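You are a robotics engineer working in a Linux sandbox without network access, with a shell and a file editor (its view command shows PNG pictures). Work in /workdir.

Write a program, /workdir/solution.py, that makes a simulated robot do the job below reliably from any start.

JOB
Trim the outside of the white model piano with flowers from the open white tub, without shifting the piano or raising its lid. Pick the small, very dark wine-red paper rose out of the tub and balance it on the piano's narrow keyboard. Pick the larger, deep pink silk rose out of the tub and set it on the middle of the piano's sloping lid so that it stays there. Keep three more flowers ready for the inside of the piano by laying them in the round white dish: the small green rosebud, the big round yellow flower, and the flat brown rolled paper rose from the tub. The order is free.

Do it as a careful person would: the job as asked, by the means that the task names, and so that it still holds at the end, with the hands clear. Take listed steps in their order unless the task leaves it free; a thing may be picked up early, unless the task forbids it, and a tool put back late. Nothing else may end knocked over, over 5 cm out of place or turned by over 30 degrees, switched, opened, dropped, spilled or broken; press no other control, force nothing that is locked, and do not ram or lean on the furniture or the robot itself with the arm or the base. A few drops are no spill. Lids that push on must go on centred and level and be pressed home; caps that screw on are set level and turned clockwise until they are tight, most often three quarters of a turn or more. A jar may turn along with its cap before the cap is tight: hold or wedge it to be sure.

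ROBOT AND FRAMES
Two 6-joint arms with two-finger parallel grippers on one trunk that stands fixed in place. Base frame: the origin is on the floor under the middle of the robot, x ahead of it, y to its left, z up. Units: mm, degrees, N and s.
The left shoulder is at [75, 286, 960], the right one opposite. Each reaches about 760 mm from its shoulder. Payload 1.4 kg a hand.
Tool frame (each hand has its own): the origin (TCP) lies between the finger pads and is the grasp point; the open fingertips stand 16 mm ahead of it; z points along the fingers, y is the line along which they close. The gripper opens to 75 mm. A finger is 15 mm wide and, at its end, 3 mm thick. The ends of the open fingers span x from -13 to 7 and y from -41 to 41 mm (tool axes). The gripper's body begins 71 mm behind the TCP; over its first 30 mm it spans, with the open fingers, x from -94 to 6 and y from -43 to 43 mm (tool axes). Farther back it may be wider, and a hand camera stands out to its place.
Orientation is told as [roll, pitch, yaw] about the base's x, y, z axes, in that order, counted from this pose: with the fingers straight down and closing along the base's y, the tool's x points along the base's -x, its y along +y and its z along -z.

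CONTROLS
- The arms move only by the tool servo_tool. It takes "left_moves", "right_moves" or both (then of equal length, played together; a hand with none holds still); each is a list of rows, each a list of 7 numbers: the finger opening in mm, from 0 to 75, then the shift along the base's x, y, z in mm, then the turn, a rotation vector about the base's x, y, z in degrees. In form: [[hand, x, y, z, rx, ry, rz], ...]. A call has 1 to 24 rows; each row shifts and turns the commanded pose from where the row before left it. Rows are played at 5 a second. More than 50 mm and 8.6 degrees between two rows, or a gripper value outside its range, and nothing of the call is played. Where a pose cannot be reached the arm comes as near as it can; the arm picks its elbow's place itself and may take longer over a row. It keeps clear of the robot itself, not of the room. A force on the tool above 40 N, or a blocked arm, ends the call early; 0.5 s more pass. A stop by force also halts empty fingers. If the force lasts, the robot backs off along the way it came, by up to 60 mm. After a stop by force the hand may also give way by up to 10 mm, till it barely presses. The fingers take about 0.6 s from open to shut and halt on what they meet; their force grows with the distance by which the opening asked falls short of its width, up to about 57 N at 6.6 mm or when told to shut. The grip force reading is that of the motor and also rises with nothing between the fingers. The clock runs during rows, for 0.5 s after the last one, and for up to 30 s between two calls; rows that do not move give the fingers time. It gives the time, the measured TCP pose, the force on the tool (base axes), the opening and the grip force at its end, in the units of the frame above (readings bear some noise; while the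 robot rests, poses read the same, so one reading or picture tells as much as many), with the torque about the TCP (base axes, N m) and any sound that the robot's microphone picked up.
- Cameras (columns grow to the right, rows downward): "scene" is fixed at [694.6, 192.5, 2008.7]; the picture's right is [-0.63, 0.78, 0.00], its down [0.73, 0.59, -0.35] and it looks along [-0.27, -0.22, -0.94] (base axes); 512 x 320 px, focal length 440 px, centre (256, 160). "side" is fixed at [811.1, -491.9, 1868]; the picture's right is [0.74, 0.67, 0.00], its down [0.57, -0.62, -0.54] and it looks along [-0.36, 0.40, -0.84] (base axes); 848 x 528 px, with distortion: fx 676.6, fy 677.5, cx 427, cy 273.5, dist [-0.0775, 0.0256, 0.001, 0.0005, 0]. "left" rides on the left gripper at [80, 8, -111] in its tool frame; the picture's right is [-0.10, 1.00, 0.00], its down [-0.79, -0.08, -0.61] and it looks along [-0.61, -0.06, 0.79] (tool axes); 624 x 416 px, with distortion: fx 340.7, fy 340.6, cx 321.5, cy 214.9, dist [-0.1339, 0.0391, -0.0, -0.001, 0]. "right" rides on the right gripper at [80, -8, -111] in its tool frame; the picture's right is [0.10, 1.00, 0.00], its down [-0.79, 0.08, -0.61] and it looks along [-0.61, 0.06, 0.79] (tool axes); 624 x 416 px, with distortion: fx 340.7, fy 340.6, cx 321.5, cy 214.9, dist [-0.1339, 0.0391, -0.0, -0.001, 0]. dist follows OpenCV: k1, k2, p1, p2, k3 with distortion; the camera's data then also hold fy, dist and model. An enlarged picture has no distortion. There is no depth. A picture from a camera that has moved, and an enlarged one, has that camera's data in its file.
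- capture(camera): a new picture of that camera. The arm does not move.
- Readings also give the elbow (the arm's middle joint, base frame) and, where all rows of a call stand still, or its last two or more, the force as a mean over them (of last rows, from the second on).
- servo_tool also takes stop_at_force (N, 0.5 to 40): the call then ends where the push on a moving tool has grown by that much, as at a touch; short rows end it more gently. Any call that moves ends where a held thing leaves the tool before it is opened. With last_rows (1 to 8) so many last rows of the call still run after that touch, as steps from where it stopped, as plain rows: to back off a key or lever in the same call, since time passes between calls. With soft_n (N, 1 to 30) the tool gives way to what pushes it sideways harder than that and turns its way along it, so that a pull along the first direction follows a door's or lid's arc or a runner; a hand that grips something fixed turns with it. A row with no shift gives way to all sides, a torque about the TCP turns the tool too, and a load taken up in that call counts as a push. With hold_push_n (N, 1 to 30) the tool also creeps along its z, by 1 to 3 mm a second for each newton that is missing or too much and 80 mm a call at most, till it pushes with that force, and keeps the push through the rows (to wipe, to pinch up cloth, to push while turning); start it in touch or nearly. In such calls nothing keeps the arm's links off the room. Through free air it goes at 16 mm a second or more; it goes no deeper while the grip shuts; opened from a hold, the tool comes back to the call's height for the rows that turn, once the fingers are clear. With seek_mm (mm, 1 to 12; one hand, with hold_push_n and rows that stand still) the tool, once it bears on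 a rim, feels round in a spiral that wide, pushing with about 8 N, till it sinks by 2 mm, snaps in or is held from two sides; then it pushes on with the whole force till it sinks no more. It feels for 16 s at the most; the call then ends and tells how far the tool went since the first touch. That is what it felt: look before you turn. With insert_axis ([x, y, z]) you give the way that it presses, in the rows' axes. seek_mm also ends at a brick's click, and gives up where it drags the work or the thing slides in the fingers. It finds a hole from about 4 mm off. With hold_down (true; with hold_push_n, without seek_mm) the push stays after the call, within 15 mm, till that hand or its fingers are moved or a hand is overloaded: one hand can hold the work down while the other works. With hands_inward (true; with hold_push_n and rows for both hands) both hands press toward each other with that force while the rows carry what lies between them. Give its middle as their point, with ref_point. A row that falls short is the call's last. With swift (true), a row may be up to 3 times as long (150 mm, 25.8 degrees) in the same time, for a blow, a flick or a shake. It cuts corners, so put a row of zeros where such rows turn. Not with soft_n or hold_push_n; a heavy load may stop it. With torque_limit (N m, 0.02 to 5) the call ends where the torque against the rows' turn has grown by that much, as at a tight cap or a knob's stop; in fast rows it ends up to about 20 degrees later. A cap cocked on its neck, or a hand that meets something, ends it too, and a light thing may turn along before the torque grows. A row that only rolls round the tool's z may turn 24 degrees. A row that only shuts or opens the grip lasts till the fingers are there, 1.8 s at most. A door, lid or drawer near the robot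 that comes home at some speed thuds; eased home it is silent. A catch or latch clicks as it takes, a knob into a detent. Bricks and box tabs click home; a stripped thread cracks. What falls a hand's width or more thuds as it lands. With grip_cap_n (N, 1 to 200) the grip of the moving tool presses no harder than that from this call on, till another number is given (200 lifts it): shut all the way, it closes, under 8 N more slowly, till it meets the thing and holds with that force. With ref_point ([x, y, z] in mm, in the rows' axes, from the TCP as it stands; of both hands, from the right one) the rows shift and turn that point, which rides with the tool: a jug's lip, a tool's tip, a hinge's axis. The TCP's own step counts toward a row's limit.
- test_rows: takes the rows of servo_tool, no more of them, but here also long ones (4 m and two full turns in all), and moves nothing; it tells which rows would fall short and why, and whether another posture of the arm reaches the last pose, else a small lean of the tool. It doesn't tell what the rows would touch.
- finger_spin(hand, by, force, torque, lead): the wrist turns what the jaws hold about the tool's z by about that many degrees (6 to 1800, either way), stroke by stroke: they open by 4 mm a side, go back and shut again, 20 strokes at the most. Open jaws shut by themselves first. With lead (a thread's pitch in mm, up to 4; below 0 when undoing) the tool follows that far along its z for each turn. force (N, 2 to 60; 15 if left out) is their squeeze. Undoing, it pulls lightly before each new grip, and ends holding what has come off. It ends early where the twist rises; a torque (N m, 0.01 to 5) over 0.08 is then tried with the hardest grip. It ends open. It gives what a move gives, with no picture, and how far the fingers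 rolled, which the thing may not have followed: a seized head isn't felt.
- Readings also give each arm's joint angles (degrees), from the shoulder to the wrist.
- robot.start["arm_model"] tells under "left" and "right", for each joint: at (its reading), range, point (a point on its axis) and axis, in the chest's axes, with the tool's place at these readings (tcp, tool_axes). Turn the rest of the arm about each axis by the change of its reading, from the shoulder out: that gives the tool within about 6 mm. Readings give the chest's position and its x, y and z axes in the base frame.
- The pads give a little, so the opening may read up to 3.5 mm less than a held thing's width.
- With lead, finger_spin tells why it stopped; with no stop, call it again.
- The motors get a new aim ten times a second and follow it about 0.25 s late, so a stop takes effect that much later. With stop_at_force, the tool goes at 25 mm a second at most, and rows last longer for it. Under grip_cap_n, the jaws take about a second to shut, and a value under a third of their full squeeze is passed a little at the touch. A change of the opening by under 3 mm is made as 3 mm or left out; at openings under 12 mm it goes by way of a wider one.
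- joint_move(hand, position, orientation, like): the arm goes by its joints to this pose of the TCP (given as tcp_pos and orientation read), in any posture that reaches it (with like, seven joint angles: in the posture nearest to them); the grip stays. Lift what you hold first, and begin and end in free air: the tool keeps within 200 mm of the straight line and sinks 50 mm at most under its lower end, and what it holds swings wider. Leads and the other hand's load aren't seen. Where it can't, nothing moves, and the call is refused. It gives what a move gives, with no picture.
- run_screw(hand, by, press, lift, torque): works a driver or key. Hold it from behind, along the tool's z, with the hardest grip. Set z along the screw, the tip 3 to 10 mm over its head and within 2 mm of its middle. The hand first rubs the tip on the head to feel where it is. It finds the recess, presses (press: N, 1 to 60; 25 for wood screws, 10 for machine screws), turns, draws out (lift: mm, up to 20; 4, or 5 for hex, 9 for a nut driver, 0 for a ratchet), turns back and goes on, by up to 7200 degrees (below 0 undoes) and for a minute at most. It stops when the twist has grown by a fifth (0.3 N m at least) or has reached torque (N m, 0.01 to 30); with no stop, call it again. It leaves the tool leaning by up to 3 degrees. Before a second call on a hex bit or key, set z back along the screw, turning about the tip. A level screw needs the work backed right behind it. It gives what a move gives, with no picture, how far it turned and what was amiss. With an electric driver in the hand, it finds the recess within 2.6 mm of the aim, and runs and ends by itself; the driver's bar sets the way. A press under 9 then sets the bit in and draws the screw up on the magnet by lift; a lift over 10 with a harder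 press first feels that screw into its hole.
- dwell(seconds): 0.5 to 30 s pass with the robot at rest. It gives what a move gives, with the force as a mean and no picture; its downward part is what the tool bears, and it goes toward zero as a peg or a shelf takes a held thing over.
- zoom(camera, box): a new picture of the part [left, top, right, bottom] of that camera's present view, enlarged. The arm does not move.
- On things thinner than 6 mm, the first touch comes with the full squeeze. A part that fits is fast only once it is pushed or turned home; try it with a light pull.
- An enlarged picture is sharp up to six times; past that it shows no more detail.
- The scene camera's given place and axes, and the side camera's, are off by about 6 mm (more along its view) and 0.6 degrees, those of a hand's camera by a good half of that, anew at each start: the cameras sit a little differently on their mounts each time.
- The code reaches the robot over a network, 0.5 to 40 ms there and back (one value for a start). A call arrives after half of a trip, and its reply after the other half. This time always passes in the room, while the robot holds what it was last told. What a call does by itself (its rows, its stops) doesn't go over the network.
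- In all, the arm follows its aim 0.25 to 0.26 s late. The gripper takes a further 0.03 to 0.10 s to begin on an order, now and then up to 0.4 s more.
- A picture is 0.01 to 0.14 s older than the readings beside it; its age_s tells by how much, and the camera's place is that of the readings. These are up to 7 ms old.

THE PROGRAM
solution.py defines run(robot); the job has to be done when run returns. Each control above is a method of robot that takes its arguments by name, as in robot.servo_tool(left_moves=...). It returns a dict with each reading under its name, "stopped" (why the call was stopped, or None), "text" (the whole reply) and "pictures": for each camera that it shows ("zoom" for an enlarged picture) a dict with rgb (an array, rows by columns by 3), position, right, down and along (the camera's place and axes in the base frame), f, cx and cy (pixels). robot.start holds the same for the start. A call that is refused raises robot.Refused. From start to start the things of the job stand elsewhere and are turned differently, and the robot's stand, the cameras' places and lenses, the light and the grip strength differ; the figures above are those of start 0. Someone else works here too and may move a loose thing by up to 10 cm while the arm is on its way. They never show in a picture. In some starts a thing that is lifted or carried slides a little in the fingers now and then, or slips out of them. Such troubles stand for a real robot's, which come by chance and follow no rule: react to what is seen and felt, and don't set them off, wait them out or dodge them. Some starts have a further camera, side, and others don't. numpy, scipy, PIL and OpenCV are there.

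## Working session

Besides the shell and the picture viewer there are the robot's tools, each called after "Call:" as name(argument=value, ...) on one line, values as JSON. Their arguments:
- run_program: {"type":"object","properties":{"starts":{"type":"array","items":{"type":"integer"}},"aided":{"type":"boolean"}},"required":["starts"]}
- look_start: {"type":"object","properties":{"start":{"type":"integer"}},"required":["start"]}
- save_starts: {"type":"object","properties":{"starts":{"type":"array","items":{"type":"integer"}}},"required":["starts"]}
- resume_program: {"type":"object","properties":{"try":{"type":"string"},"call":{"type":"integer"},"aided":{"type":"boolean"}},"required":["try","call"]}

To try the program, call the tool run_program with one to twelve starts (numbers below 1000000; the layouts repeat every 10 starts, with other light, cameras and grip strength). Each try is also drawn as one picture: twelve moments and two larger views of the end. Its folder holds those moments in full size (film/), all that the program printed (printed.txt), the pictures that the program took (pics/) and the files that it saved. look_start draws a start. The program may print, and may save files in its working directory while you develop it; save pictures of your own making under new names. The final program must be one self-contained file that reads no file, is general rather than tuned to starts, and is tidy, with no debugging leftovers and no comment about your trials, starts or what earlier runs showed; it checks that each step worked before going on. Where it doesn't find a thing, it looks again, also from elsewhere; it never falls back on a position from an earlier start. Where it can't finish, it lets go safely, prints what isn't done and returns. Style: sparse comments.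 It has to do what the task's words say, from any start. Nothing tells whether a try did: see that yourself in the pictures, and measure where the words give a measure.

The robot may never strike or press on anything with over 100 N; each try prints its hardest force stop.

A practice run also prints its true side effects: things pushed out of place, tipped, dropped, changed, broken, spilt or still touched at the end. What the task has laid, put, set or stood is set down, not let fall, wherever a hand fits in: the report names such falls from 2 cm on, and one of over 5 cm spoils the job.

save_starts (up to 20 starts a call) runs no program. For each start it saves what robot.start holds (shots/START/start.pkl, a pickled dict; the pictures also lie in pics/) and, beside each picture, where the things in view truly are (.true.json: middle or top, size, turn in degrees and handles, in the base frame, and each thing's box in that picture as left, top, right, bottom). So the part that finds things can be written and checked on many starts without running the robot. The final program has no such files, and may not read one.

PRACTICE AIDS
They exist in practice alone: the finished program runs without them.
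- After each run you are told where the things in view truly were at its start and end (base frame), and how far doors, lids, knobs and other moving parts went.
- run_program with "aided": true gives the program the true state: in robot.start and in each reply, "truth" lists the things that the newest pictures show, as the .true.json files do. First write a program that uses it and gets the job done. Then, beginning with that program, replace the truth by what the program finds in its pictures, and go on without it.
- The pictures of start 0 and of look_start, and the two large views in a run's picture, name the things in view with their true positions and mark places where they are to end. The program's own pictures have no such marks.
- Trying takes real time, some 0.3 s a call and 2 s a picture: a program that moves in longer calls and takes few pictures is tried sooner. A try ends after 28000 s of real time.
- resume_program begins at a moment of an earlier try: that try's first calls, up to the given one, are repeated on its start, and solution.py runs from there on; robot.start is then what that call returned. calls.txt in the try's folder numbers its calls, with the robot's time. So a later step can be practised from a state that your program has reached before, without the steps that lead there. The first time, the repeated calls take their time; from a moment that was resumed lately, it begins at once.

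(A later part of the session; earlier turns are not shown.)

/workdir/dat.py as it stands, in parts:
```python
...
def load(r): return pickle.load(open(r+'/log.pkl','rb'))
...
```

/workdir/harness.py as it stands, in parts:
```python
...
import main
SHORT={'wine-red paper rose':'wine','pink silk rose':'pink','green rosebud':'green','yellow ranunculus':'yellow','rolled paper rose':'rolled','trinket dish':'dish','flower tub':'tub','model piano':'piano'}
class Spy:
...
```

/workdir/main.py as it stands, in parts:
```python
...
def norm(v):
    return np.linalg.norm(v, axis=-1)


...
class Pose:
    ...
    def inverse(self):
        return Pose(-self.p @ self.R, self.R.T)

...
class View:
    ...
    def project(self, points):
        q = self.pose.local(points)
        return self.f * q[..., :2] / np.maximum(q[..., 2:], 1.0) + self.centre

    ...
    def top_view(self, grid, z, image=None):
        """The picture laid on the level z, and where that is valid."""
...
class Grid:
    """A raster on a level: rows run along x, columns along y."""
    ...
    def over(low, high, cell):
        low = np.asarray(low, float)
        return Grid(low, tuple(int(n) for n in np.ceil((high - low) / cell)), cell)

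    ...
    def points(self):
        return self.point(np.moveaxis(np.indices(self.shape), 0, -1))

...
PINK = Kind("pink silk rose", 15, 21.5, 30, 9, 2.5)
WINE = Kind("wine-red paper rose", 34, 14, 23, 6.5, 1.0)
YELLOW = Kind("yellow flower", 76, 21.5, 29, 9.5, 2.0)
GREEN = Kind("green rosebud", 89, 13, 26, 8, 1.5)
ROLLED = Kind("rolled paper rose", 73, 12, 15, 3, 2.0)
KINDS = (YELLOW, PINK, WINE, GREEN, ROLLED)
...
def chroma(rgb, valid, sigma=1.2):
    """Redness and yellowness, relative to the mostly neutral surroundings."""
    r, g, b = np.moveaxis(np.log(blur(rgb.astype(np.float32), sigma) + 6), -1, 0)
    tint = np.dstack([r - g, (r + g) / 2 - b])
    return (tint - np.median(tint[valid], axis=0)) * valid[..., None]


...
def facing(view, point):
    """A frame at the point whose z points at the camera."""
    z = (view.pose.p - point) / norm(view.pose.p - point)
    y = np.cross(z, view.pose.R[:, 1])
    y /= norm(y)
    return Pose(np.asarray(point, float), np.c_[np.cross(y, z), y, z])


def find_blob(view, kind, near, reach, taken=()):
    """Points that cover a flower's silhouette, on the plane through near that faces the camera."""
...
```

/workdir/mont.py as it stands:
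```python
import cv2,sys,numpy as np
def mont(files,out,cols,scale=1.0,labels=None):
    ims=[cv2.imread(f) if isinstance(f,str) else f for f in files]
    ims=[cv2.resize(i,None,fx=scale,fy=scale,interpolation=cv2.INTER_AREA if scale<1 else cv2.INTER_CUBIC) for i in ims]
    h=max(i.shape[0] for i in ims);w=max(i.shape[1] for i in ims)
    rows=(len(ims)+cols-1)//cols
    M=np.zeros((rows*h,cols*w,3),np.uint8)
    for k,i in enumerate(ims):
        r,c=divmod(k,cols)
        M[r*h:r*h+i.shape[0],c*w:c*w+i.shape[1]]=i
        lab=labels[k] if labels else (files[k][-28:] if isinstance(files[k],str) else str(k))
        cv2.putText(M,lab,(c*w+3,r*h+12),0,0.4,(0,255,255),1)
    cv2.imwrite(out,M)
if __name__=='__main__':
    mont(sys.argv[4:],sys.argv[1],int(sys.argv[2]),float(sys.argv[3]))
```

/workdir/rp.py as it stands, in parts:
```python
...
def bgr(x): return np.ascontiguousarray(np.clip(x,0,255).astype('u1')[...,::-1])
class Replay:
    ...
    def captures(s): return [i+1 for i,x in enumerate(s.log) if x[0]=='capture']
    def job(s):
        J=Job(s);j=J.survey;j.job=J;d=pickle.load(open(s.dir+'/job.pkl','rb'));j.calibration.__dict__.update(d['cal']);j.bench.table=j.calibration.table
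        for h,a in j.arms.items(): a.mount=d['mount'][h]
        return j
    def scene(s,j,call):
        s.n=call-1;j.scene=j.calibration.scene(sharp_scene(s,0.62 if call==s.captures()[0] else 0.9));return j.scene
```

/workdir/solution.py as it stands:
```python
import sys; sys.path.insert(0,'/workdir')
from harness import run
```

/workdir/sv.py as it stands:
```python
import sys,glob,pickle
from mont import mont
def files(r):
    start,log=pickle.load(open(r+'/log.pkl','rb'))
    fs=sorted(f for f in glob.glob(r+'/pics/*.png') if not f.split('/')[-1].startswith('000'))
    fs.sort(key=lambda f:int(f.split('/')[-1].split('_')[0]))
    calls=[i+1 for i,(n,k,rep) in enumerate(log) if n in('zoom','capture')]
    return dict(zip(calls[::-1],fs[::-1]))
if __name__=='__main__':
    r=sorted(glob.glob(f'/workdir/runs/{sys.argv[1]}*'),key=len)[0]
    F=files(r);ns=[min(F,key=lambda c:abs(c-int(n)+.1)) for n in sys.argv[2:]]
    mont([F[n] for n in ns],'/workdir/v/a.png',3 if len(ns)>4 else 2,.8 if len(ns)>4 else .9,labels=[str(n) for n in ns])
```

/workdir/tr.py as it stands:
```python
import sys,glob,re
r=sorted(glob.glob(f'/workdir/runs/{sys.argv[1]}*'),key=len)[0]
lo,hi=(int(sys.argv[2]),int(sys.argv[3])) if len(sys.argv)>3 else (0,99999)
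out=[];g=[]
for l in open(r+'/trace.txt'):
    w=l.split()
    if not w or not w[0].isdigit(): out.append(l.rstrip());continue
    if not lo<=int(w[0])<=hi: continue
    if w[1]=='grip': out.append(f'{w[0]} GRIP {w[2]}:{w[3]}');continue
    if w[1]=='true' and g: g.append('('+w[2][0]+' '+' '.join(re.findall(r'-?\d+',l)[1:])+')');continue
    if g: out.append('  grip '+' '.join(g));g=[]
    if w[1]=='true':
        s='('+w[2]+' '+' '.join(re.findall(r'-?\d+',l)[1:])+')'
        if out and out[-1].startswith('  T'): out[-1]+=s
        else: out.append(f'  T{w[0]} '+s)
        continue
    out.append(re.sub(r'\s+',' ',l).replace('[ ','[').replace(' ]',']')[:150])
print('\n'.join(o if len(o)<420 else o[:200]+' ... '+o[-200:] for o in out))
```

```bash
cd /workdir && python tr.py 074_start17 | grep -v -e 'pick [0-9]' -e 'place [0-9]' -e '@ rolled' -e '@ green' -e 'check dish' | cut -c1-220 | awk '/sighted/{c++; if(c>60) next} {print}' | head -150
```

```text
29 mount [78.8 -11. -107.3] 
42 mount [76.2 8.7 -105.5] 
43 PLAN pink silk rose left (25, 0) 58 bite 9.0 7.9 7.3 [592. 184.3 872.6] 
47 sighted [1. -2. -0.9] 
49 sighted [0.7 -2.4 -0.7] 
52 sighted [0.6 -1.8 -0.3] 
56 sighted [0.9 -1.8 -0.1] 
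  T58 (pink 510 -51 778 -90 1)
59 GRIP 38.6:2.0
59 @ pink true-est [-7. -2.3 0.6] tilt 1 held [1. -0. 7.1] 38.6 
  T61 (pink 510 -51 928 -90 12)
62 @ pink true-est [-7.6 -2.2 -0.2] tilt 12 sure 0.83 seen 0.0 felt 0 N 1.6 38.6 
62 INJECT pink 4 13 
  T63 (pink 570 64 775 128 0)
64 @ pink true-est [-19.8 -123.7 -148.6] tilt 0 sure 0.22 seen -0.0 felt 8.5 N 0.1 34.7 
64 check piano 0.51 0.6 [-0.8 0.1 0.] 
66 PRINT the pink silk rose slipped out of the fingers; looking again 
80 PRINT the pink silk rose cannot be reached; looking again 
93 PRINT the pink silk rose cannot be reached; looking again 
103 PLAN rolled paper rose right (30, -6) 40 bite 1.0 11.6 9.3 [338. -108.9 767.4] 
107 sighted [1.6 1. 0.4] 
109 sighted [1.9 0.8 0.1] 
112 sighted [1.6 -0.1 -0.1] 
114 sighted [0.7 -0.3 -0.] 
  T115 (rolled 584 -78 771 -89 0)
116 GRIP 23.2:6.2
  T118 (rolled 585 -79 848 -89 6)
119 INJECT rolled 7 23 
  T120 (rolled 491 -81 771 -51 0)
123 PRINT the rolled paper rose slipped out of the fingers; looking again 
135 PLAN rolled paper rose right (0, 0) 38 bite 3.0 8.9 9.2 [338. -108.9 767.4] 
  T149 (rolled 492 -81 771 -52 0)
150 GRIP 21.3:5.6
  T152 (rolled 492 -84 845 -52 6)
  T154 (rolled 333 -111 810 -44 0)
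  T156 (rolled 333 -109 789 -45 3)
  T158 (rolled 331 -111 778 -45 4)(rolled 332 -108 780 -45 3)
  T160 (rolled 332 -108 776 -45 0)
173 PLAN green rosebud right (15, 0) 40 bite 8.0 5.8 10.2 [320. -81.9 767.4] 
  T175 (yellow 393 -9 775 -153 0)
177 sighted [1.1 -1.8 -0.5] 
179 sighted [1. -1.9 -0.5] 
182 sighted [0.8 -2. -0.3] 
185 sighted [0.8 -2.2 -0.2] 
  T186 (green 395 93 773 -12 0)
187 GRIP 21.0:3.9
  T189 (green 393 91 816 -12 0)
190 INJECT green 12 17 
  T191 (green 360 -101 780 111 115)
192 PRINT the green rosebud slipped out of the fingers; looking again 
203 PLAN green rosebud right (25, -6) 42 bite 6.0 11.8 9.1 [320. -84.9 767.4] 
206 sighted [-0.4 -1.5 -0.3] 
208 sighted [-0.4 -1.4 -0.3] 
211 sighted [-0.9 -2.2 -0.3] 
  T212 (green 361 -101 780 111 115)
213 sighted [-0.8 -2.1 -0.1] 
  T214 (green 360 -101 780 112 115)(green 361 -102 780 111 115)(dish 337 -88 773 72 1)(rolled 333 -109 776 -45 1)(dish 337 -88 772 72 0)(dish 338 -88 772 71 0)(green 359 -104 780 116 116)(rolled 333 -108 776 -47 0)
220 GRIP 24.4:1.0
  T222 (green 360 -103 810 116 116)
  T224 (green 317 -83 815 114 115)
  T226 (green 316 -84 790 113 115)
  T228 (green 315 -84 781 114 115)
  T229 (green 319 -86 778 56 112)(dish 337 -89 772 71 0)(rolled 332 -109 776 -47 0)
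241 PLAN yellow flower right (20, 0) 58 bite 9.5 9.4 16.5 [358.6 -80.1 770.4] 
244 sighted [-0.1 -2.2 -0.5] 
246 sighted [-0.1 -2.1 -0.5] 
248 sighted [-0.3 -2.4 -0.3] 
250 sighted [-0.5 -2.5 -0.1] 
253 GRIP 31.9:2.3
253 @ yellow true-est [-3.8 0.4 1.1] tilt 0 held [0.4 0. 6.3] 31.9 
  T255 (yellow 393 -9 833 -153 0)
256 @ yellow true-est [-3.6 -0.1 0.3] tilt 0 sure 0.74 seen 0.0 felt 0 N 2.4 31.9 
256 INJECT yellow 2 9 
  T257 (yellow 387 -35 775 -136 43)
258 @ yellow true-est [29.7 45. -43.1] tilt 43 sure 0.29 seen -0.0 felt 0 N 0.0 42.0 
260 PRINT the yellow flower slipped out of the fingers; looking again 
271 PLAN yellow flower right (40, 0) 58 bite 9.5 10.6 18.1 [358. -77.5 771.4] 
274 sighted [1.8 6.7 2.] 
274 PRINT the yellow flower is no longer where it was; looking again 
285 PLAN yellow flower right (40, 0) 58 bite 9.5 10.6 18.2 [358. -77.5 771.4] 
288 sighted [2. 6.8 2.1] 
290 sighted None 
292 PRINT the yellow flower is no longer where it was; looking again 
303 PLAN wine-red paper rose right (45, 0) 44 bite 6.5 8.3 6.3 [485.6 97.9 820.4] 
307 sighted [3.1 0.1 -0.1] 
311 sighted [2.2 -0.2 -0.2] 
  T314 (wine 585 -24 775 -90 0)
  T317 (wine 586 -24 775 -90 2)
318 GRIP 23.2:1.7
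318 @ wine true-est [-3.9 -2.2 1.1] tilt 2 held [-0. -0. 8.7] 23.2 
  T320 (wine 587 -24 924 -90 2)
321 @ wine true-est [-5.1 -1.7 1.] tilt 2 sure 0.28 seen -0.0 felt 0 N 2.4 23.2 
321 INJECT wine-red 6 12 
322 SOUND thud 
  T322 (wine 481 95 834 -156 59)
323 @ wine true-est [5.4 0.9 -33.4] tilt 59 sure 0.17 seen -0.0 felt 0 N 0.0 44.2 
323 keys [0.5 -2.2 0.4] 0.82 
  T324 (wine 481 99 834 -158 60)(piano 570 152 808 -61 0)(wine 482 98 834 -159 61)(piano 571 152 808 -61 0)(piano 572 152 808 -61 0)(wine 483 99 833 -161 63)(piano 572 153 808 -61 0)(wine 483 99 834 -161 60)(piano 573 15
329 PRINT the wine-red paper rose slipped out of the fingers; looking again 
341 PLAN wine-red paper rose right (45, 0) 41 bite 6.5 7.0 6.1 [488.2 102. 820.4] 
345 sighted [0.9 -0.8 -0.4] 
350 sighted [-0.9 0.1 0.1] 
353 sighted [-1. 0.7 0.1] 
355 sighted [-0.9 1. 0.1] 
  T356 (wine 484 97 834 -156 63)(wine 485 98 834 -157 63)(piano 573 154 808 -61 0)
358 GRIP 23.5:1.5
358 @ wine true-est [-3.7 -2.8 2.1] tilt 63 held [-1.3 -0. 8.2] 23.5 
  T360 (wine 484 97 907 -157 64)
361 @ wine true-est [-4.2 -2.5 1.8] tilt 64 sure 0.73 seen 0.0 felt 0 N 1.7 23.5 
  T362 (wine 476 94 874 -157 64)
363 @ wine true-est [-4.5 -2.6 2.7] tilt 64 sure 0.61 seen -0.0 felt 0 N 1.9 23.5 
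363 keys [-0.1 -1.5 0.3] 0.91 
364 STOPPED stopped in row 6 (right hand): the held thing left the tool; the commanded pose is now the measured one 
  T364 (wine 474 95 838 -169 82)(wine 441 83 769 -1 155)
365 PRINT the right arm was stopped in row 6 (right hand): the held thing left the tool; the commanded pose is now the measured one; looking again 
376 searching ['wine-red paper rose'] 
380 PLAN wine-red paper rose right (45, 0) 46 bite 6.5 7.7 6.9 [488.4 102.2 820.4] 
384 sighted [-2.8 0.8 0.4] 
386 sighted [-2.8 0.3 0.2] 
388 sighted [-2.6 -0.5 -0.] 
395 sighted [-2.3 -1. 0.] 
396 STOPPED stopped in row 3 (right hand): the held thing left the tool; the commanded pose is now the measured one 
  T396 (wine 477 81 769 113 155)
398 GRIP 0.0:1.2
400 PRINT the wine-red paper rose was missed; looking again 
411 searching ['wine-red paper rose'] 
413 searching ['wine-red paper rose'] 
415 searching ['wine-red paper rose'] 
417 searching ['wine-red paper rose'] 
420 searching ['wine-red paper rose'] 
422 searching ['wine-red paper rose'] 
424 searching ['wine-red paper rose'] 
429 PRINT the pink silk rose cannot be reached; looking again 
442 PRINT the pink silk rose cannot be reached; looking again 
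455 PRINT the pink silk rose cannot be reached; looking again 
465 PLAN yellow flower right (40, 0) 58 bite 9.5 10.1 18.1 [358. -77.5 771.4] 
468 sighted None 
468 PRINT the yellow flower is no longer where it was; looking again 
479 PLAN yellow flower right (40, 0) 58 bite 9.5 10.1 18.2 [358. -77.5 771.4] 
482 sighted None 
482 PRINT the yellow flower is no longer where it was; looking again 
493 PLAN yellow flower right (40, 0) 58 bite 9.5 10.0 18.1 [358. -77.6 771.4] 
496 sighted None 
496 PRINT the yellow flower is no longer where it was; looking again 
510 PRINT the wine-red paper rose cannot be reached; looking again 
519 searching ['wine-red paper rose'] 
521 searching ['wine-red paper rose'] 
523 searching ['wine-red paper rose'] 
530 PRINT the wine-red paper rose cannot be reached; looking again 
539 searching ['wine-red paper rose'] 
```

```bash
cd /workdir && python tr.py 074_start18 | grep -v -e 'pick [0-9]' -e '@ rolled' -e '@ green' -e '@ yellow' -e 'check dish' | cut -c1-330 | awk '/PLAN rolled/{s=1} /PLAN wine/{s=0} !s || /PRINT|PLAN|INJ/' | head -90; ls runs/074_start18/film
```

```text
32 mount [85.9 -7.4 -116.1] 
45 mount [78.3 5.9 -110.3] 
46 PLAN pink silk rose left (30, 0) 58 bite 9.0 8.7 7.2 [577.3 133.4 873.2] 
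50 sighted [-2.3 -1.2 -0.7] 
52 sighted [-1.1 -0.6 -0.2] 
  T61 (pink 512 -99 778 -91 0)
63 GRIP 38.6:2.4
63 @ pink true-est [9.5 0.5 -0.1] tilt 0 held [1. -0. 7.] 38.6 
  T65 (pink 513 -102 937 -92 12)
66 @ pink true-est [9.8 -0.2 -0.2] tilt 12 sure 0.22 seen 0.0 felt 0 N 2.2 38.6 
66 INJECT pink 8 13 
  T67 (pink 566 101 894 -59 56)(pink 566 100 894 -60 54)
68 PRINT the pink silk rose slipped out of the fingers; looking again 
  T69 (pink 566 101 894 -59 56)
80 PLAN pink silk rose left (15, 0) 53 bite 9.0 8.0 6.4 [577.2 133.3 873.2] 
83 sighted [0. 0.3 0.1] 
85 sighted [-0.1 0.5 0.1] 
96 PRINT the left arm did not get to [556. 103. 913.]; looking again 
109 PLAN pink silk rose left (15, 0) 53 bite 9.0 8.0 6.5 [577.2 133.3 873.2] 
112 sighted [0.1 0.1 0.] 
114 sighted [-0.3 0.3 0.1] 
124 sighted [-0. 0.3 0.1] 
130 sighted [0.1 0.4 0.] 
  T131 (pink 566 101 893 -59 55)(pink 566 101 894 -59 56)(pink 568 98 894 -58 54)
140 GRIP 33.3:1.8
140 @ pink true-est [9.3 -2.4 1.6] tilt 54 held [2. 0. 9.] 33.3 
142 STOPPED stopped in row 4 (left hand): the held thing left the tool; the commanded pose is now the measured one 
  T142 (pink 564 99 894 -64 60)(pink 565 98 894 -65 55)
143 PRINT the left arm was stopped in row 4 (left hand): the held thing left the tool; the commanded pose is now the measured one; looking again 
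  T144 (pink 559 108 893 -83 80)
155 PLAN rolled paper rose right (20, -6) 40 bite 1.0 10.3 9.2 [339.4 -163.1 768.] 
181 INJECT rolled 2 19 
183 PRINT the rolled paper rose slipped out of the fingers; looking again 
196 PLAN rolled paper rose right (5, 0) 38 bite 3.0 9.4 9.7 [336.4 -163.1 768.] 
224 PRINT the rolled paper rose was missed; looking again 
237 PLAN rolled paper rose right (5, 0) 39 bite 3.0 5.9 10.0 [336.4 -163. 768.] 
286 PLAN green rosebud right (15, 0) 40 bite 8.0 5.6 9.9 [324.4 -133.1 768.] 
303 INJECT green 6 19 
307 PRINT the green rosebud slipped out of the fingers; looking again 
319 PLAN green rosebud right (10, 0) 41 bite 8.0 6.6 10.9 [324.4 -133.1 768.] 
355 PLAN yellow flower right (10, 0) 58 bite 9.5 8.1 15.0 [360.4 -139.1 769.6] 
376 INJECT yellow 10 15 
378 PRINT the yellow flower slipped out of the fingers; looking again 
390 PLAN yellow flower right (0, 0) 63 bite 9.5 9.1 17.7 [360.3 -139.6 769.6] 
426 PLAN wine-red paper rose right (45, 0) 44 bite 6.5 8.3 5.9 [470.5 47.1 821.] 
430 sighted [1.6 -1.8 -0.7] 
432 sighted [-1.1 -2. -0.7] 
  T441 (wine 584 -74 775 -94 1)
442 GRIP 26.0:1.1
442 @ wine true-est [9. -0.4 0.5] tilt 1 held [0.9 0. 9.7] 26.0 
  T444 (wine 584 -74 920 -93 1)
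445 @ wine true-est [8.1 -2.2 -0.4] tilt 1 sure 0.34 seen -0.0 felt 0 N 1.3 26.0 
445 INJECT wine-red 3 12 
446 SOUND thud 
  T446 (wine 583 -7 769 -100 155)
447 @ wine true-est [120.2 -49.3 -100.4] tilt 155 sure 0.27 seen -0.0 felt 0 N 0.1 33.0 
447 keys [0.2 -1.7 0.6] 0.91 
450 place 16 off [0.5 0.9 1.1] 
451 PRINT the wine-red paper rose slipped out of the fingers; looking again 
463 searching ['wine-red paper rose'] 
465 searching ['wine-red paper rose'] 
467 searching ['wine-red paper rose'] 
469 searching ['wine-red paper rose'] 
472 searching ['wine-red paper rose'] 
474 searching ['wine-red paper rose'] 
476 searching ['wine-red paper rose'] 
478 PLAN pink silk rose left (15, 0) 58 bite 9.0 7.7 7.2 [577.1 133.3 873.2] 
481 sighted [-1.2 1.7 0.5] 
483 sighted [-0.1 3.9 0.9] 
486 sighted [1.2 4.5 0.7] 
488 sighted [0.1 2.7 0.2] 
  T489 (pink 557 107 894 -92 77)(pink 557 107 893 -95 78)
491 GRIP 27.7:3.1
491 @ pink true-est [6.2 -1.9 2.9] tilt 78 held [0.8 0. 8.2] 27.7 
  T493 (pink 557 106 919 -95 78)
494 @ pink true-est [5.8 -2. 3.9] tilt 78 sure 0.95 seen 0.0 felt 0 N 3.0 27.7 
  T495 (pink 581 135 927 -106 77)
496 @ pink true-est [6.8 -1.1 2.9] tilt 77 sure 0.97 seen 0.0 felt 0 N 3.5 27.7 
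496 check piano 0.56 0.76 [-0.2 0.5 0.] 
  T497 (pink 582 134 897 -102 77)(pink 580 133 900 -102 77)
498 place 13 off [-1.6 -0.3 -2.4] 
499 @ pink true-est [6.6 -1.7 2.] tilt 77 sure 0.97 seen 0.0 felt 0 N 2.7 27.7 
  T500 (pink 581 134 895 -104 77)
500 place 3.5 off [-0.9 -0.4 1.] 
  T501 (pink 581 135 891 -108 78)
513 PRINT not in place: wine-red paper rose 
513 real 694 cpu 123 
00_0s.png
01_38s.png
02_86s.png
03_126s.png
04_166s.png
05_218s.png
06_288s.png
07_372s.png
08_488s.png
09_560s.png
10_642s.png
11_686s.png
```

```bash
cd /workdir && cat > t15.py <<'E'
from rp import *
import sys
main.trace=lambda *w:None
def crop(v,p,r=55):
    fr=facing(v,np.array(p,float));g=Grid.over([-r,-r],np.array([r,r]),0.4)
    im,val=replace(v,pose=fr.inverse()@v.pose).top_view(g,0);return bgr(im)
out=[]
for run,after,P in (('074_start18',451,[(575,-7,769),(552,107,893)]),('074_start18',68,[(558,101,894)]),('074_start17',260,[(391,-35,775),(574,64,775)]),('074_start17',365,[(445,83,769)]),('074_start17',329,[(487,99,834)]),('074_start18',378,[(355,-130,780)])):
    R=Replay(run);j=R.job();c=[c for c in R.captures() if c>after][0];v=R.scene(j,c)
    for p in P: out.append(crop(v,p))
cv2.imwrite('v/b.png',np.vstack([np.hstack(out[:4]),np.hstack(out[4:8])]))
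E
python t15.py; python sv.py 074_start17 274 290 384 395
```

```text
(no output)
```

View /workdir/v/b.png

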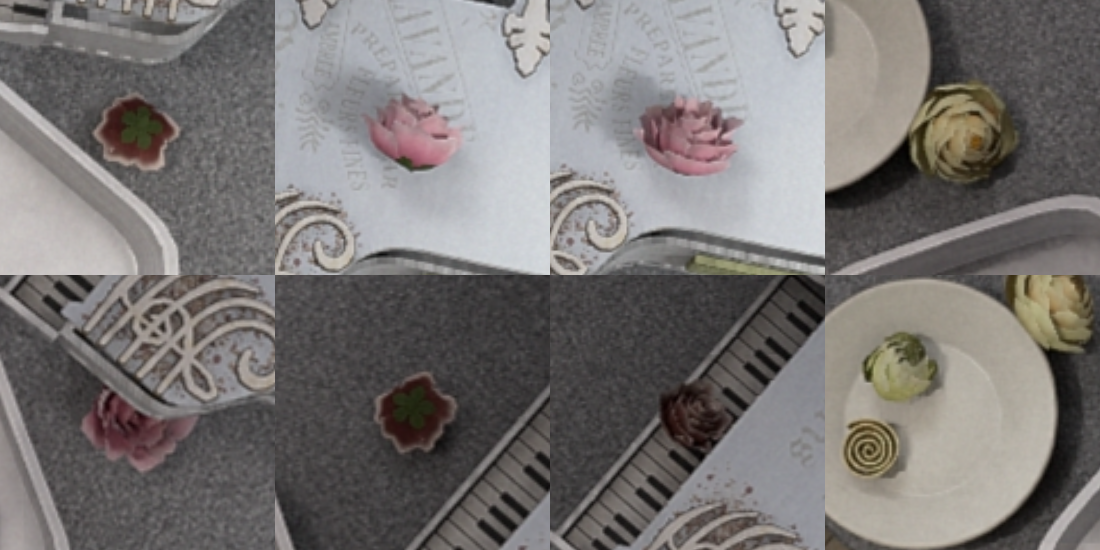

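View /workdir/v/a.png

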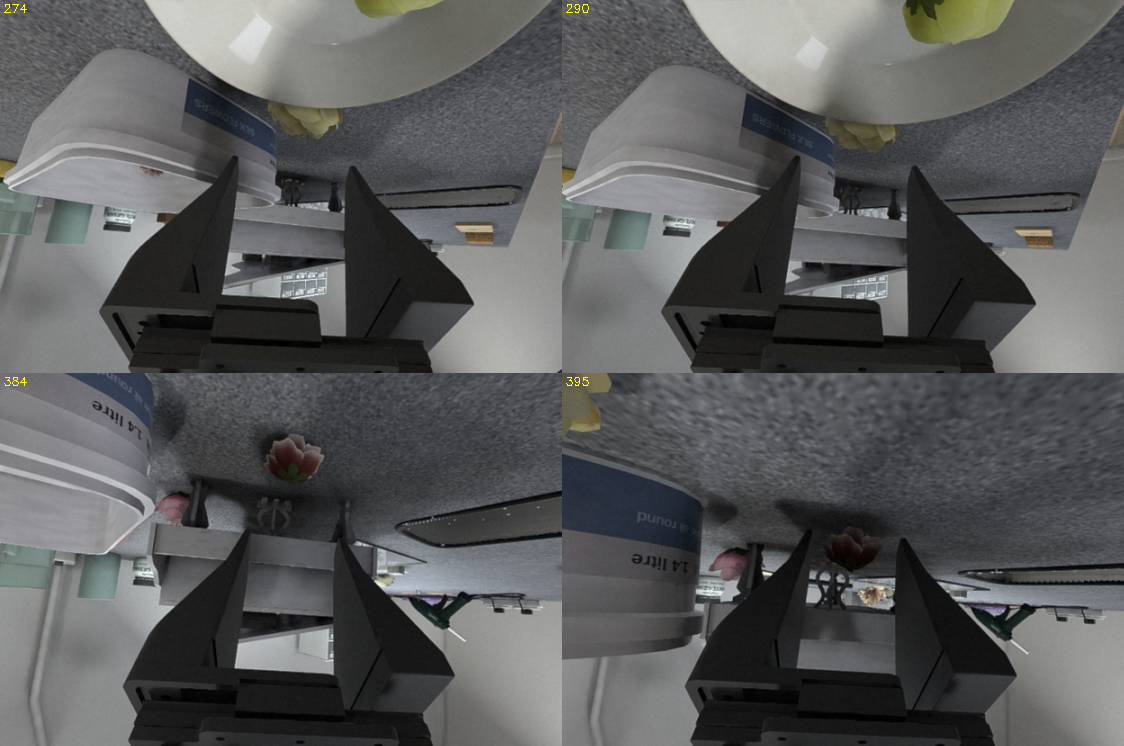

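```bash
cd /workdir && python - <<'E'
import pickle,numpy as np
start,log=pickle.load(open('/workdir/runs/074_start18/log.pkl','rb'))
np.set_printoptions(suppress=True,precision=1,linewidth=200)
for i in list(range(81,97))+list(range(114,124)):
    nm,k,r=log[i];h='left'
    if nm=='servo_tool':
        rows=np.array(k[h+'_moves']);t=[l for l in r['text'].split('\n') if 'reach' in l]
        print(i+1,r['clock'],len(rows),rows[:,1:].sum(0),r[h+'_tcp_pos'],r[h+'_joint angles'],t)
E
```

```text
82 126.3 23 [ 329.1 -360.9  -49.4   -7.9  -25.3    0.5] [569.0, 98.8, 956.0] [19.0, 44.8, 0.0, 51.1, 55.7, 93.4, 50.6] []
84 128.1 5 [ -1.9  -2.5 -17.9   2.4   5.6  -0.1] [568.3, 95.4, 936.5] [19.6, 54.4, 0.0, 36.3, 66.8, 94.0, 50.9] []
86 130.0 5 [ 0.6 -1.  -5.1 -0.7 -1.5 -0.5] [567.7, 94.5, 921.2] [19.7, 53.4, 0.0, 41.6, 62.8, 94.0, 50.9] []
87 131.1 3 [ 0.3  0.2 -0.2 -0.1 -0.1 -0. ] [567.7, 94.6, 921.1] [19.6, 53.4, 0.0, 41.7, 62.7, 94.0, 50.9] []
88 132.2 3 [ 0.3 -0.1 -0.3 -0.  -0.1  0. ] [569.6, 94.2, 921.0] [19.6, 52.9, 0.0, 42.7, 61.5, 93.9, 50.9] []
89 133.4 3 [ -6.3   3.2 -25.2   1.7   3.4   0.1] [563.8, 96.0, 913.2] [19.7, 53.3, 0.0, 43.2, 62.4, 94.1, 50.9] []
90 134.8 4 [11.  -5.6 31.2 -2.3 -4.6 -0.2] [571.6, 92.4, 928.2] [19.7, 53.0, 0.0, 41.1, 62.1, 93.8, 50.9] []
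91 136.3 5 [ -6.    3.6 -29.6   1.7   3.4   0.2] [568.0, 94.0, 909.5] [19.7, 53.6, 0.0, 43.7, 60.9, 94.0, 50.9] []
92 137.8 5 [ 2.4 -1.4 29.2 -1.1 -2.6  0. ] [569.7, 92.8, 927.9] [19.8, 53.1, 0.0, 40.7, 62.9, 94.0, 50.9] []
93 139.4 5 [ -2.    0.7 -20.1   0.7   1.9  -0.1] [569.0, 93.5, 916.4] [19.7, 53.4, 0.0, 42.7, 61.4, 94.1, 50.9] []
94 140.6 3 [ 1.9 -1.2 18.4 -0.8 -1.8 -0.1] [571.1, 93.2, 927.5] [19.7, 53.1, 0.0, 41.0, 62.4, 94.0, 50.9] []
95 141.3 1 [0. 0. 0. 0. 0. 0.] [571.1, 93.2, 927.6] [19.7, 53.1, 0.0, 41.0, 62.4, 94.0, 50.9] []
96 142.7 4 [-0.5  1.3 -0.   1.   1.9  0.1] [571.1, 93.2, 939.2] [19.7, 54.9, 0.0, 34.9, 67.0, 94.1, 50.9] []
97 148.8 24 [-328.2  362.9   67.7    5.9   19.8    0.4] [241.4, 456.1, 999.1] [-39.2, 0.0, 0.0, 99.9, 77.4, 90.3, -7.4] []
115 166.5 5 [ 1.1 -1.4 -3.2 -1.1 -1.7  0.4] [566.0, 95.9, 919.2] [19.5, 51.6, 0.0, 45.5, 58.9, 92.0, 41.0] []
116 167.7 3 [  1.2  -0.3 -16.6   0.5   1.4   0.2] [567.6, 95.2, 916.2] [19.5, 51.7, 0.0, 46.0, 58.0, 92.0, 41.4] []
117 168.9 3 [-1.7  0.5 -1.1  0.3  0.5 -0.6] [567.3, 93.6, 914.7] [19.7, 52.4, 0.0, 45.0, 58.7, 92.0, 41.3] []
118 170.2 4 [ 1.1 -0.2 18.8 -0.8 -1.9 -0.1] [568.4, 94.8, 921.6] [19.5, 52.2, 0.0, 43.9, 59.5, 91.9, 41.1] []
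119 171.4 3 [-0.1  0.8 -1.1  0.3  0.   0.7] [568.0, 94.5, 921.0] [19.6, 52.3, 0.0, 43.9, 59.6, 92.0, 41.1] []
120 172.5 3 [-0.1 -0.7 -0.3 -0.3  0.  -0.2] [567.3, 94.1, 920.5] [19.7, 51.8, 0.0, 45.1, 58.9, 92.0, 41.1] []
121 173.7 3 [ -0.2   0.9 -18.7   0.9   1.7  -0. ] [568.7, 93.6, 916.7] [19.7, 52.5, 0.0, 44.5, 58.8, 92.0, 41.1] []
122 174.8 3 [ 1.4 -0.4 17.8 -0.9 -1.8  0.1] [570.1, 93.6, 918.4] [19.6, 52.4, 0.0, 44.5, 58.5, 91.9, 41.1] []
123 176.0 3 [-3.8  2.4 -0.8  0.5  0.8  0.1] [565.4, 96.0, 922.0] [19.5, 51.6, 0.0, 44.9, 59.6, 92.0, 41.1] []
```

```bash
cd /workdir && cat > mkset.py <<'E'
"""collects (view, kind, true middle mapped to est frame) for dropped flowers"""
from rp import *
import sys,os
main.trace=lambda *w:None
NAMES={'wine-red paper rose':WINE,'pink silk rose':PINK,'green rosebud':GREEN,'yellow ranunculus':YELLOW,'rolled paper rose':ROLLED}
S=pickle.load(open('set.pkl','rb')) if os.path.exists('set.pkl') else {}
for run in sys.argv[1:]:
    R=Replay(run);j=R.job();T={};seen=[]
    caps=R.captures()
    state={}
    for i,(n,k,rep) in enumerate(R.log):
        for x in rep.get('truth',[]) or []:
            if x['name'] in NAMES: T[NAMES[x['name']].name]=(np.array(x['centre']),x['tilt'])
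        state[i+1]=dict(T)
    off=None
    for c in caps:
        t=state[min(c+2,len(R.log))]
        new=[k for k,(p,tilt) in t.items() if not any(k==a and norm(p-b)<4 and abs(tilt-tl)<10 for a,b,tl in seen) and (tilt>20 or c==caps[0])]
        if not new: continue
        v=R.scene(j,c)
        for k in new:
            p,tilt=t[k];seen.append((k,p,tilt))
            fr=facing(v,p);uv=v.project(p).astype(int);a=np.clip(uv-170,0,None)
            S[(run,c,k)]=(replace(v,rgb=np.clip(v.rgb[a[1]:a[1]+340,a[0]:a[0]+340],0,255).astype('u1'),centre=v.centre-a),p,tilt)
pickle.dump(S,open('set.pkl','wb'));print(len(S))
E
python mkset.py 074_start16 074_start17 074_start18 067_start1 067_start12 054_start12
cat > t16.py <<'E'
from rp import *
S=pickle.load(open('set.pkl','rb'));K={k.name:k for k in KINDS}
for (run,c,n),(v,p,tilt) in sorted(S.items(),key=lambda x:(x[0][2],x[1][2])):
    k=K[n];b=find_blob(v,k,p,16)
    q=p if b is None else b.mean(0)
    fr=facing(v,q);g=Grid.over([-45,-45],np.array([45,45]),0.6);im,val=replace(v,pose=fr.inverse()@v.pose).top_view(g,0)
    t=chroma(im,val,1.2);d=norm(g.points());leaf=(t[...,0]<-0.2*t[...,1]-0.02)&(t[...,1]>0.15)
    m=(d<k.radius*(0.75 if b is not None else 1.6))&(norm(t)>0.15)&(cv2.dilate(np.uint8(leaf),np.ones((5,5)))==0);mean=t[m].mean(0)
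    print(run[-7:],n[:6],'tilt',tilt,'MISS' if b is None else (q-p).round(0),'area',0 if b is None else round(len(b)*.36/np.pi/k.radius**2,2),'hue',round(np.degrees(np.arctan2(mean[1],mean[0]))),'sat',round(norm(mean),2),'leaf',round((leaf&(d<k.radius*1.2)).sum()*.36))
E
python t16.py
```

```text
50
start16 green  tilt 0 [-8.  3.  2.] area 1.25 hue 89 sat 0.32 leaf 0
start17 green  tilt 0 [ 5.  1. -1.] area 1.2 hue 89 sat 0.32 leaf 0
start18 green  tilt 0 [-10.  -1.   1.] area 1.18 hue 89 sat 0.31 leaf 0
_start1 green  tilt 0 [-3. -5.  1.] area 1.17 hue 90 sat 0.32 leaf 0
start12 green  tilt 0 [-7. -1.  1.] area 1.21 hue 90 sat 0.3 leaf 0
start12 green  tilt 0 [-7. -1.  1.] area 1.22 hue 90 sat 0.3 leaf 0
start12 green  tilt 99 [-9. -4.  2.] area 1.15 hue 93 sat 0.47 leaf 0
start17 green  tilt 112 [ 5. -4. -1.] area 1.23 hue 94 sat 0.54 leaf 0
start17 green  tilt 115 [ 4. -2. -1.] area 1.12 hue 94 sat 0.56 leaf 0
start16 pink s tilt 0 [-5.  3.  0.] area 0.91 hue 16 sat 0.43 leaf 0
start17 pink s tilt 0 [ 7.  1. -0.] area 0.93 hue 16 sat 0.43 leaf 0
start18 pink s tilt 0 [-8. -0.  0.] area 0.96 hue 16 sat 0.42 leaf 0
_start1 pink s tilt 0 [-3. -6.  1.] area 0.89 hue 16 sat 0.42 leaf 0
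start12 pink s tilt 0 [-6. -2.  0.] area 0.93 hue 16 sat 0.43 leaf 0
start12 pink s tilt 0 [-6. -2.  0.] area 0.93 hue 15 sat 0.43 leaf 0
start18 pink s tilt 56 [-8.  0. -0.] area 0.66 hue 21 sat 0.32 leaf 0
start18 pink s tilt 78 [-8. -0. -0.] area 0.52 hue 22 sat 0.3 leaf 0
start18 pink s tilt 80 [-8.  0. -0.] area 0.53 hue 22 sat 0.31 leaf 0
start16 pink s tilt 150 MISS area 0 hue 37 sat 0.34 leaf 0
start16 pink s tilt 156 MISS area 0 hue 34 sat 0.34 leaf 4
_start1 pink s tilt 158 MISS area 0 hue 34 sat 0.35 leaf 4
start16 rolled tilt 0 [-6.  1. -0.] area 1.02 hue 74 sat 0.39 leaf 0
start17 rolled tilt 0 [ 6. -0.  0.] area 1.02 hue 76 sat 0.38 leaf 0
start18 rolled tilt 0 [-9. -1. -0.] area 1.02 hue 76 sat 0.4 leaf 0
_start1 rolled tilt 0 [-4. -8.  2.] area 1.0 hue 75 sat 0.38 leaf 0
start12 rolled tilt 0 [-7. -4.  0.] area 1.01 hue 76 sat 0.4 leaf 0
start12 rolled tilt 0 [-7. -4.  0.] area 1.02 hue 76 sat 0.4 leaf 0
start16 wine-r tilt 0 [-6.  4. -0.] area 0.92 hue 35 sat 0.38 leaf 0
start17 wine-r tilt 0 [6. 2. 0.] area 0.92 hue 35 sat 0.37 leaf 0
start18 wine-r tilt 0 [-9.  1. -0.] area 0.99 hue 35 sat 0.38 leaf 0
_start1 wine-r tilt 0 [-4. -5.  1.] area 0.9 hue 34 sat 0.37 leaf 0
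start12 wine-r tilt 0 [-7. -1. -0.] area 0.89 hue 35 sat 0.36 leaf 0
start12 wine-r tilt 0 [-7. -1. -0.] area 0.89 hue 35 sat 0.36 leaf 0
_start1 wine-r tilt 32 [-6. -5.  1.] area 0.77 hue 35 sat 0.41 leaf 0
start17 wine-r tilt 60 [ 6.  1. -0.] area 0.95 hue 37 sat 0.4 leaf 0
start16 wine-r tilt 67 [-10.   3.   1.] area 0.85 hue 37 sat 0.4 leaf 0
start16 wine-r tilt 74 [-7.  3.  0.] area 0.92 hue 36 sat 0.38 leaf 0
start17 wine-r tilt 155 MISS area 0 hue 44 sat 0.47 leaf 42
start17 wine-r tilt 155 MISS area 0 hue 43 sat 0.46 leaf 24
start18 wine-r tilt 155 MISS area 0 hue 45 sat 0.47 leaf 44
start16 yellow tilt 0 [-10.   1.   3.] area 0.94 hue 78 sat 0.43 leaf 0
start17 yellow tilt 0 [ 3.  1. -1.] area 1.01 hue 78 sat 0.4 leaf 0
start18 yellow tilt 0 [-10.   1.   2.] area 1.07 hue 76 sat 0.42 leaf 0
_start1 yellow tilt 0 [-1. -4.  0.] area 1.04 hue 76 sat 0.45 leaf 0
start12 yellow tilt 0 [-7.  1.  1.] area 1.07 hue 76 sat 0.41 leaf 0
start12 yellow tilt 0 [-7.  1.  1.] area 1.07 hue 76 sat 0.41 leaf 0
start17 yellow tilt 43 [ 2. -2. -0.] area 1.07 hue 79 sat 0.37 leaf 0
start18 yellow tilt 49 [-17.  -5.   2.] area 1.33 hue 80 sat 0.28 leaf 0
start18 yellow tilt 73 [-9. -3.  1.] area 0.79 hue 80 sat 0.34 leaf 0
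start12 yellow tilt 159 MISS area 0 hue 87 sat 0.45 leaf 124
```

```bash
cd /workdir && cat > t17.py <<'E'
from rp import *
S=pickle.load(open('set.pkl','rb'));K={k.name:k for k in KINDS};out=[]
for (run,c,n),(v,p,tilt) in sorted(S.items(),key=lambda x:(x[0][2],x[1][2])):
    if tilt<76: continue
    k=K[n]
    fr=facing(v,p);g=Grid.over([-45,-45],np.array([45,45]),0.6);im,val=replace(v,pose=fr.inverse()@v.pose).top_view(g,0)
    t=chroma(im,val,1.2);h=np.degrees(np.arctan2(t[...,1],t[...,0]));s=norm(t);d=norm(g.points())
    m=(s>0.12)&(d<k.radius+10)
    print(n[:6],tilt,np.histogram(h[m],np.arange(-10,151,10))[0])
    hs=cv2.applyColorMap(np.uint8(np.clip((h+10)/160,0,1)*255),cv2.COLORMAP_JET)*(s>0.12)[...,None]
    out.append(np.vstack([bgr(im),hs.astype('u1')]))
cv2.imwrite('v/a.png',np.hstack(out[-9:]))
E
python t17.py; cat > ex8.py <<'E'
def run(robot):
    z=robot.start['left_tcp_pos'][2]
    for n in (1,4,1,4,8):
        s=''
        for d in (-14,14,-18,18,-22,22,-26,26):
            r=robot.servo_tool(left_moves=[[53,0,0,d/n,0,0,0]]*n+[[53,0,0,0,0,0,0]]*2)
            s+=f' {d}:{r["left_tcp_pos"][2]-z:.1f}';z=r['left_tcp_pos'][2]
        print(n,s)
E
echo "import sys; sys.path.insert(0,'/workdir')
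from ex8 import run" > solution.py
```

```text
green  99 [   0    0    0    0    0    0    0    2  411  227 1275    6    0    0    0    0]
green  112 [   0    0    0    0    0    0    0    7  203   87 1461   10    0    0    0    0]
green  115 [   0    0    0    0    0    0    0    0  541  101 1461   35    0    0    0    0]
pink s 78 [   0    0  879 1124   30   13   13   15   13   10   13   10    0    0    0    0]
pink s 80 [   0    0  658 1357   47   14   12    9    8   10    8    7    0    0    0    0]
pink s 150 [   0    0 1318 1412  133   69   60   70   71   97  219  167    0    0    0    0]
pink s 156 [   0    0 1306 1346  119   66   66   54   71   93  207  170    0    0    0    0]
pink s 158 [   0    0 1324 1310  110   76   63   68   70  100  207  137    0    0    0    0]
wine-r 155 [  0   0   0  42 894 400  82  70  64  77 116 209   0   0   0   0]
wine-r 155 [  0   0   0   2 505 190  53  43  36  40  58 122   5   0   0   0]
wine-r 155 [  0   0   0  30 793 354  85  64  62  72 115 219   0   0   0   0]
yellow 159 [   0    0    0    0    0    0    3   11  113 2959  550  556    0    0    0    0]
```

View /workdir/v/a.png

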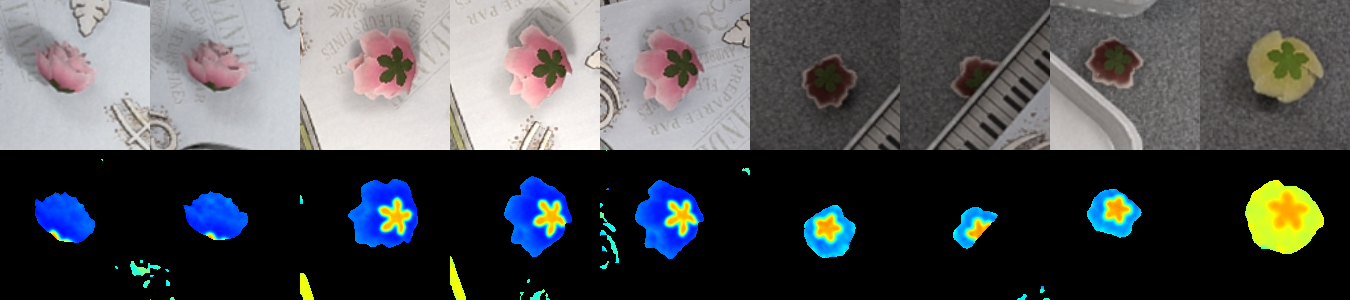

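Call:
resume_program(try="074_start18", call=84)

```text
start 18: the program ran to its end; ended at 195 s after 40 calls; force stops 0; side effects: pink silk rose was let fall 4 cm into its place; picture: runs/075_start18/film.png
truly, at the start (base frame, mm): wine-red paper rose middle [584.0, -74.0, 775.0], turned -90.0 degrees; piano keyboard top [483.0, 47.0, 821.0], turned -60.0 degrees; pink silk rose middle [510.0, -100.0, 778.0], turned -90.0 degrees; piano lid top top [592.0, 135.0, 873.0], turned -60.0 degrees; green rosebud middle [375.0, -30.0, 773.0], turned -69.0 degrees; trinket dish middle [354.0, -141.0, 772.0], turned 93.0 degrees; yellow ranunculus middle [336.0, 127.0, 775.0], turned 81.0 degrees; rolled paper rose middle [584.0, -127.0, 771.0], turned -90.0 degrees; tall support block middle [520.0, 68.0, 853.0], turned -60.0 degrees; black tub lid middle [380.0, 260.0, 762.0], turned -90.0 degrees; piano lid middle [564.0, 113.0, 873.0], turned to 11.9 degrees (shut 12.0, open 96.0); model piano middle [570.0, 100.0, 808.0], turned -60.0 degrees; flower tub middle [530.0, -100.0, 789.0], turned -90.0 degrees; tall support block middle [625.0, 129.0, 853.0], turned -60.0 degrees; glass mixing mat middle [613.0, 318.0, 762.0], turned -90.0 degrees
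truly, at the end (base frame, mm): wine-red paper rose middle [584.0, -74.0, 775.0], turned -90.0 degrees; piano keyboard top [483.0, 47.0, 821.0], turned -60.0 degrees; pink silk rose middle [566.0, 101.0, 893.0], turned -59.0 degrees; piano lid top top [592.0, 135.0, 872.0], turned -60.0 degrees; green rosebud middle [375.0, -30.0, 773.0], turned -69.0 degrees; trinket dish middle [354.0, -141.0, 772.0], turned 93.0 degrees; yellow ranunculus middle [336.0, 127.0, 775.0], turned 81.0 degrees; rolled paper rose middle [584.0, -127.0, 771.0], turned -90.0 degrees; piano lid middle [564.0, 113.0, 873.0], turned to 11.9 degrees (shut 12.0, open 96.0); tall support block middle [520.0, 68.0, 853.0], turned -60.0 degrees; tall support block middle [626.0, 129.0, 853.0], turned -60.0 degrees; model piano middle [570.0, 100.0, 808.0], turned -60.0 degrees; flower tub middle [530.0, -100.0, 789.0], turned -90.0 degrees; large wooden heart middle [759.0, 90.0, 761.0], turned -85.0 degrees; glass mixing mat middle [613.0, 318.0, 762.0], turned -90.0 degrees; black tub lid middle [380.0, 260.0, 762.0], turned -90.0 degrees
truly, parts that move: piano lid turns from 12 (shut) to 96 (open) degrees: 11.9 at the start, 11.8 to 11.9 on the way, 11.9 at the end
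1  -14:-28.7 14:30.2 -18:-30.8 18:32.7 -22:-37.8 22:38.7 -26:-39.3 26:37.7
4  -14:-28.5 14:27.6 -18:-32.4 18:31.5 -22:-35.3 22:36.9 -26:-37.1 26:36.3
1  -14:-26.3 14:29.8 -18:-36.5 18:35.3 -22:-36.3 22:38.2 -26:-38.9 26:35.6
4  -14:-27.9 14:24.6 -18:-30.5 18:29.7 -22:-32.7 22:37.7 -26:-38.9 26:36.9
8  -14:-29.6 14:29.6 -18:-30.1 18:31.2 -22:-34.5 22:33.1 -26:-36.5 26:36.5
```

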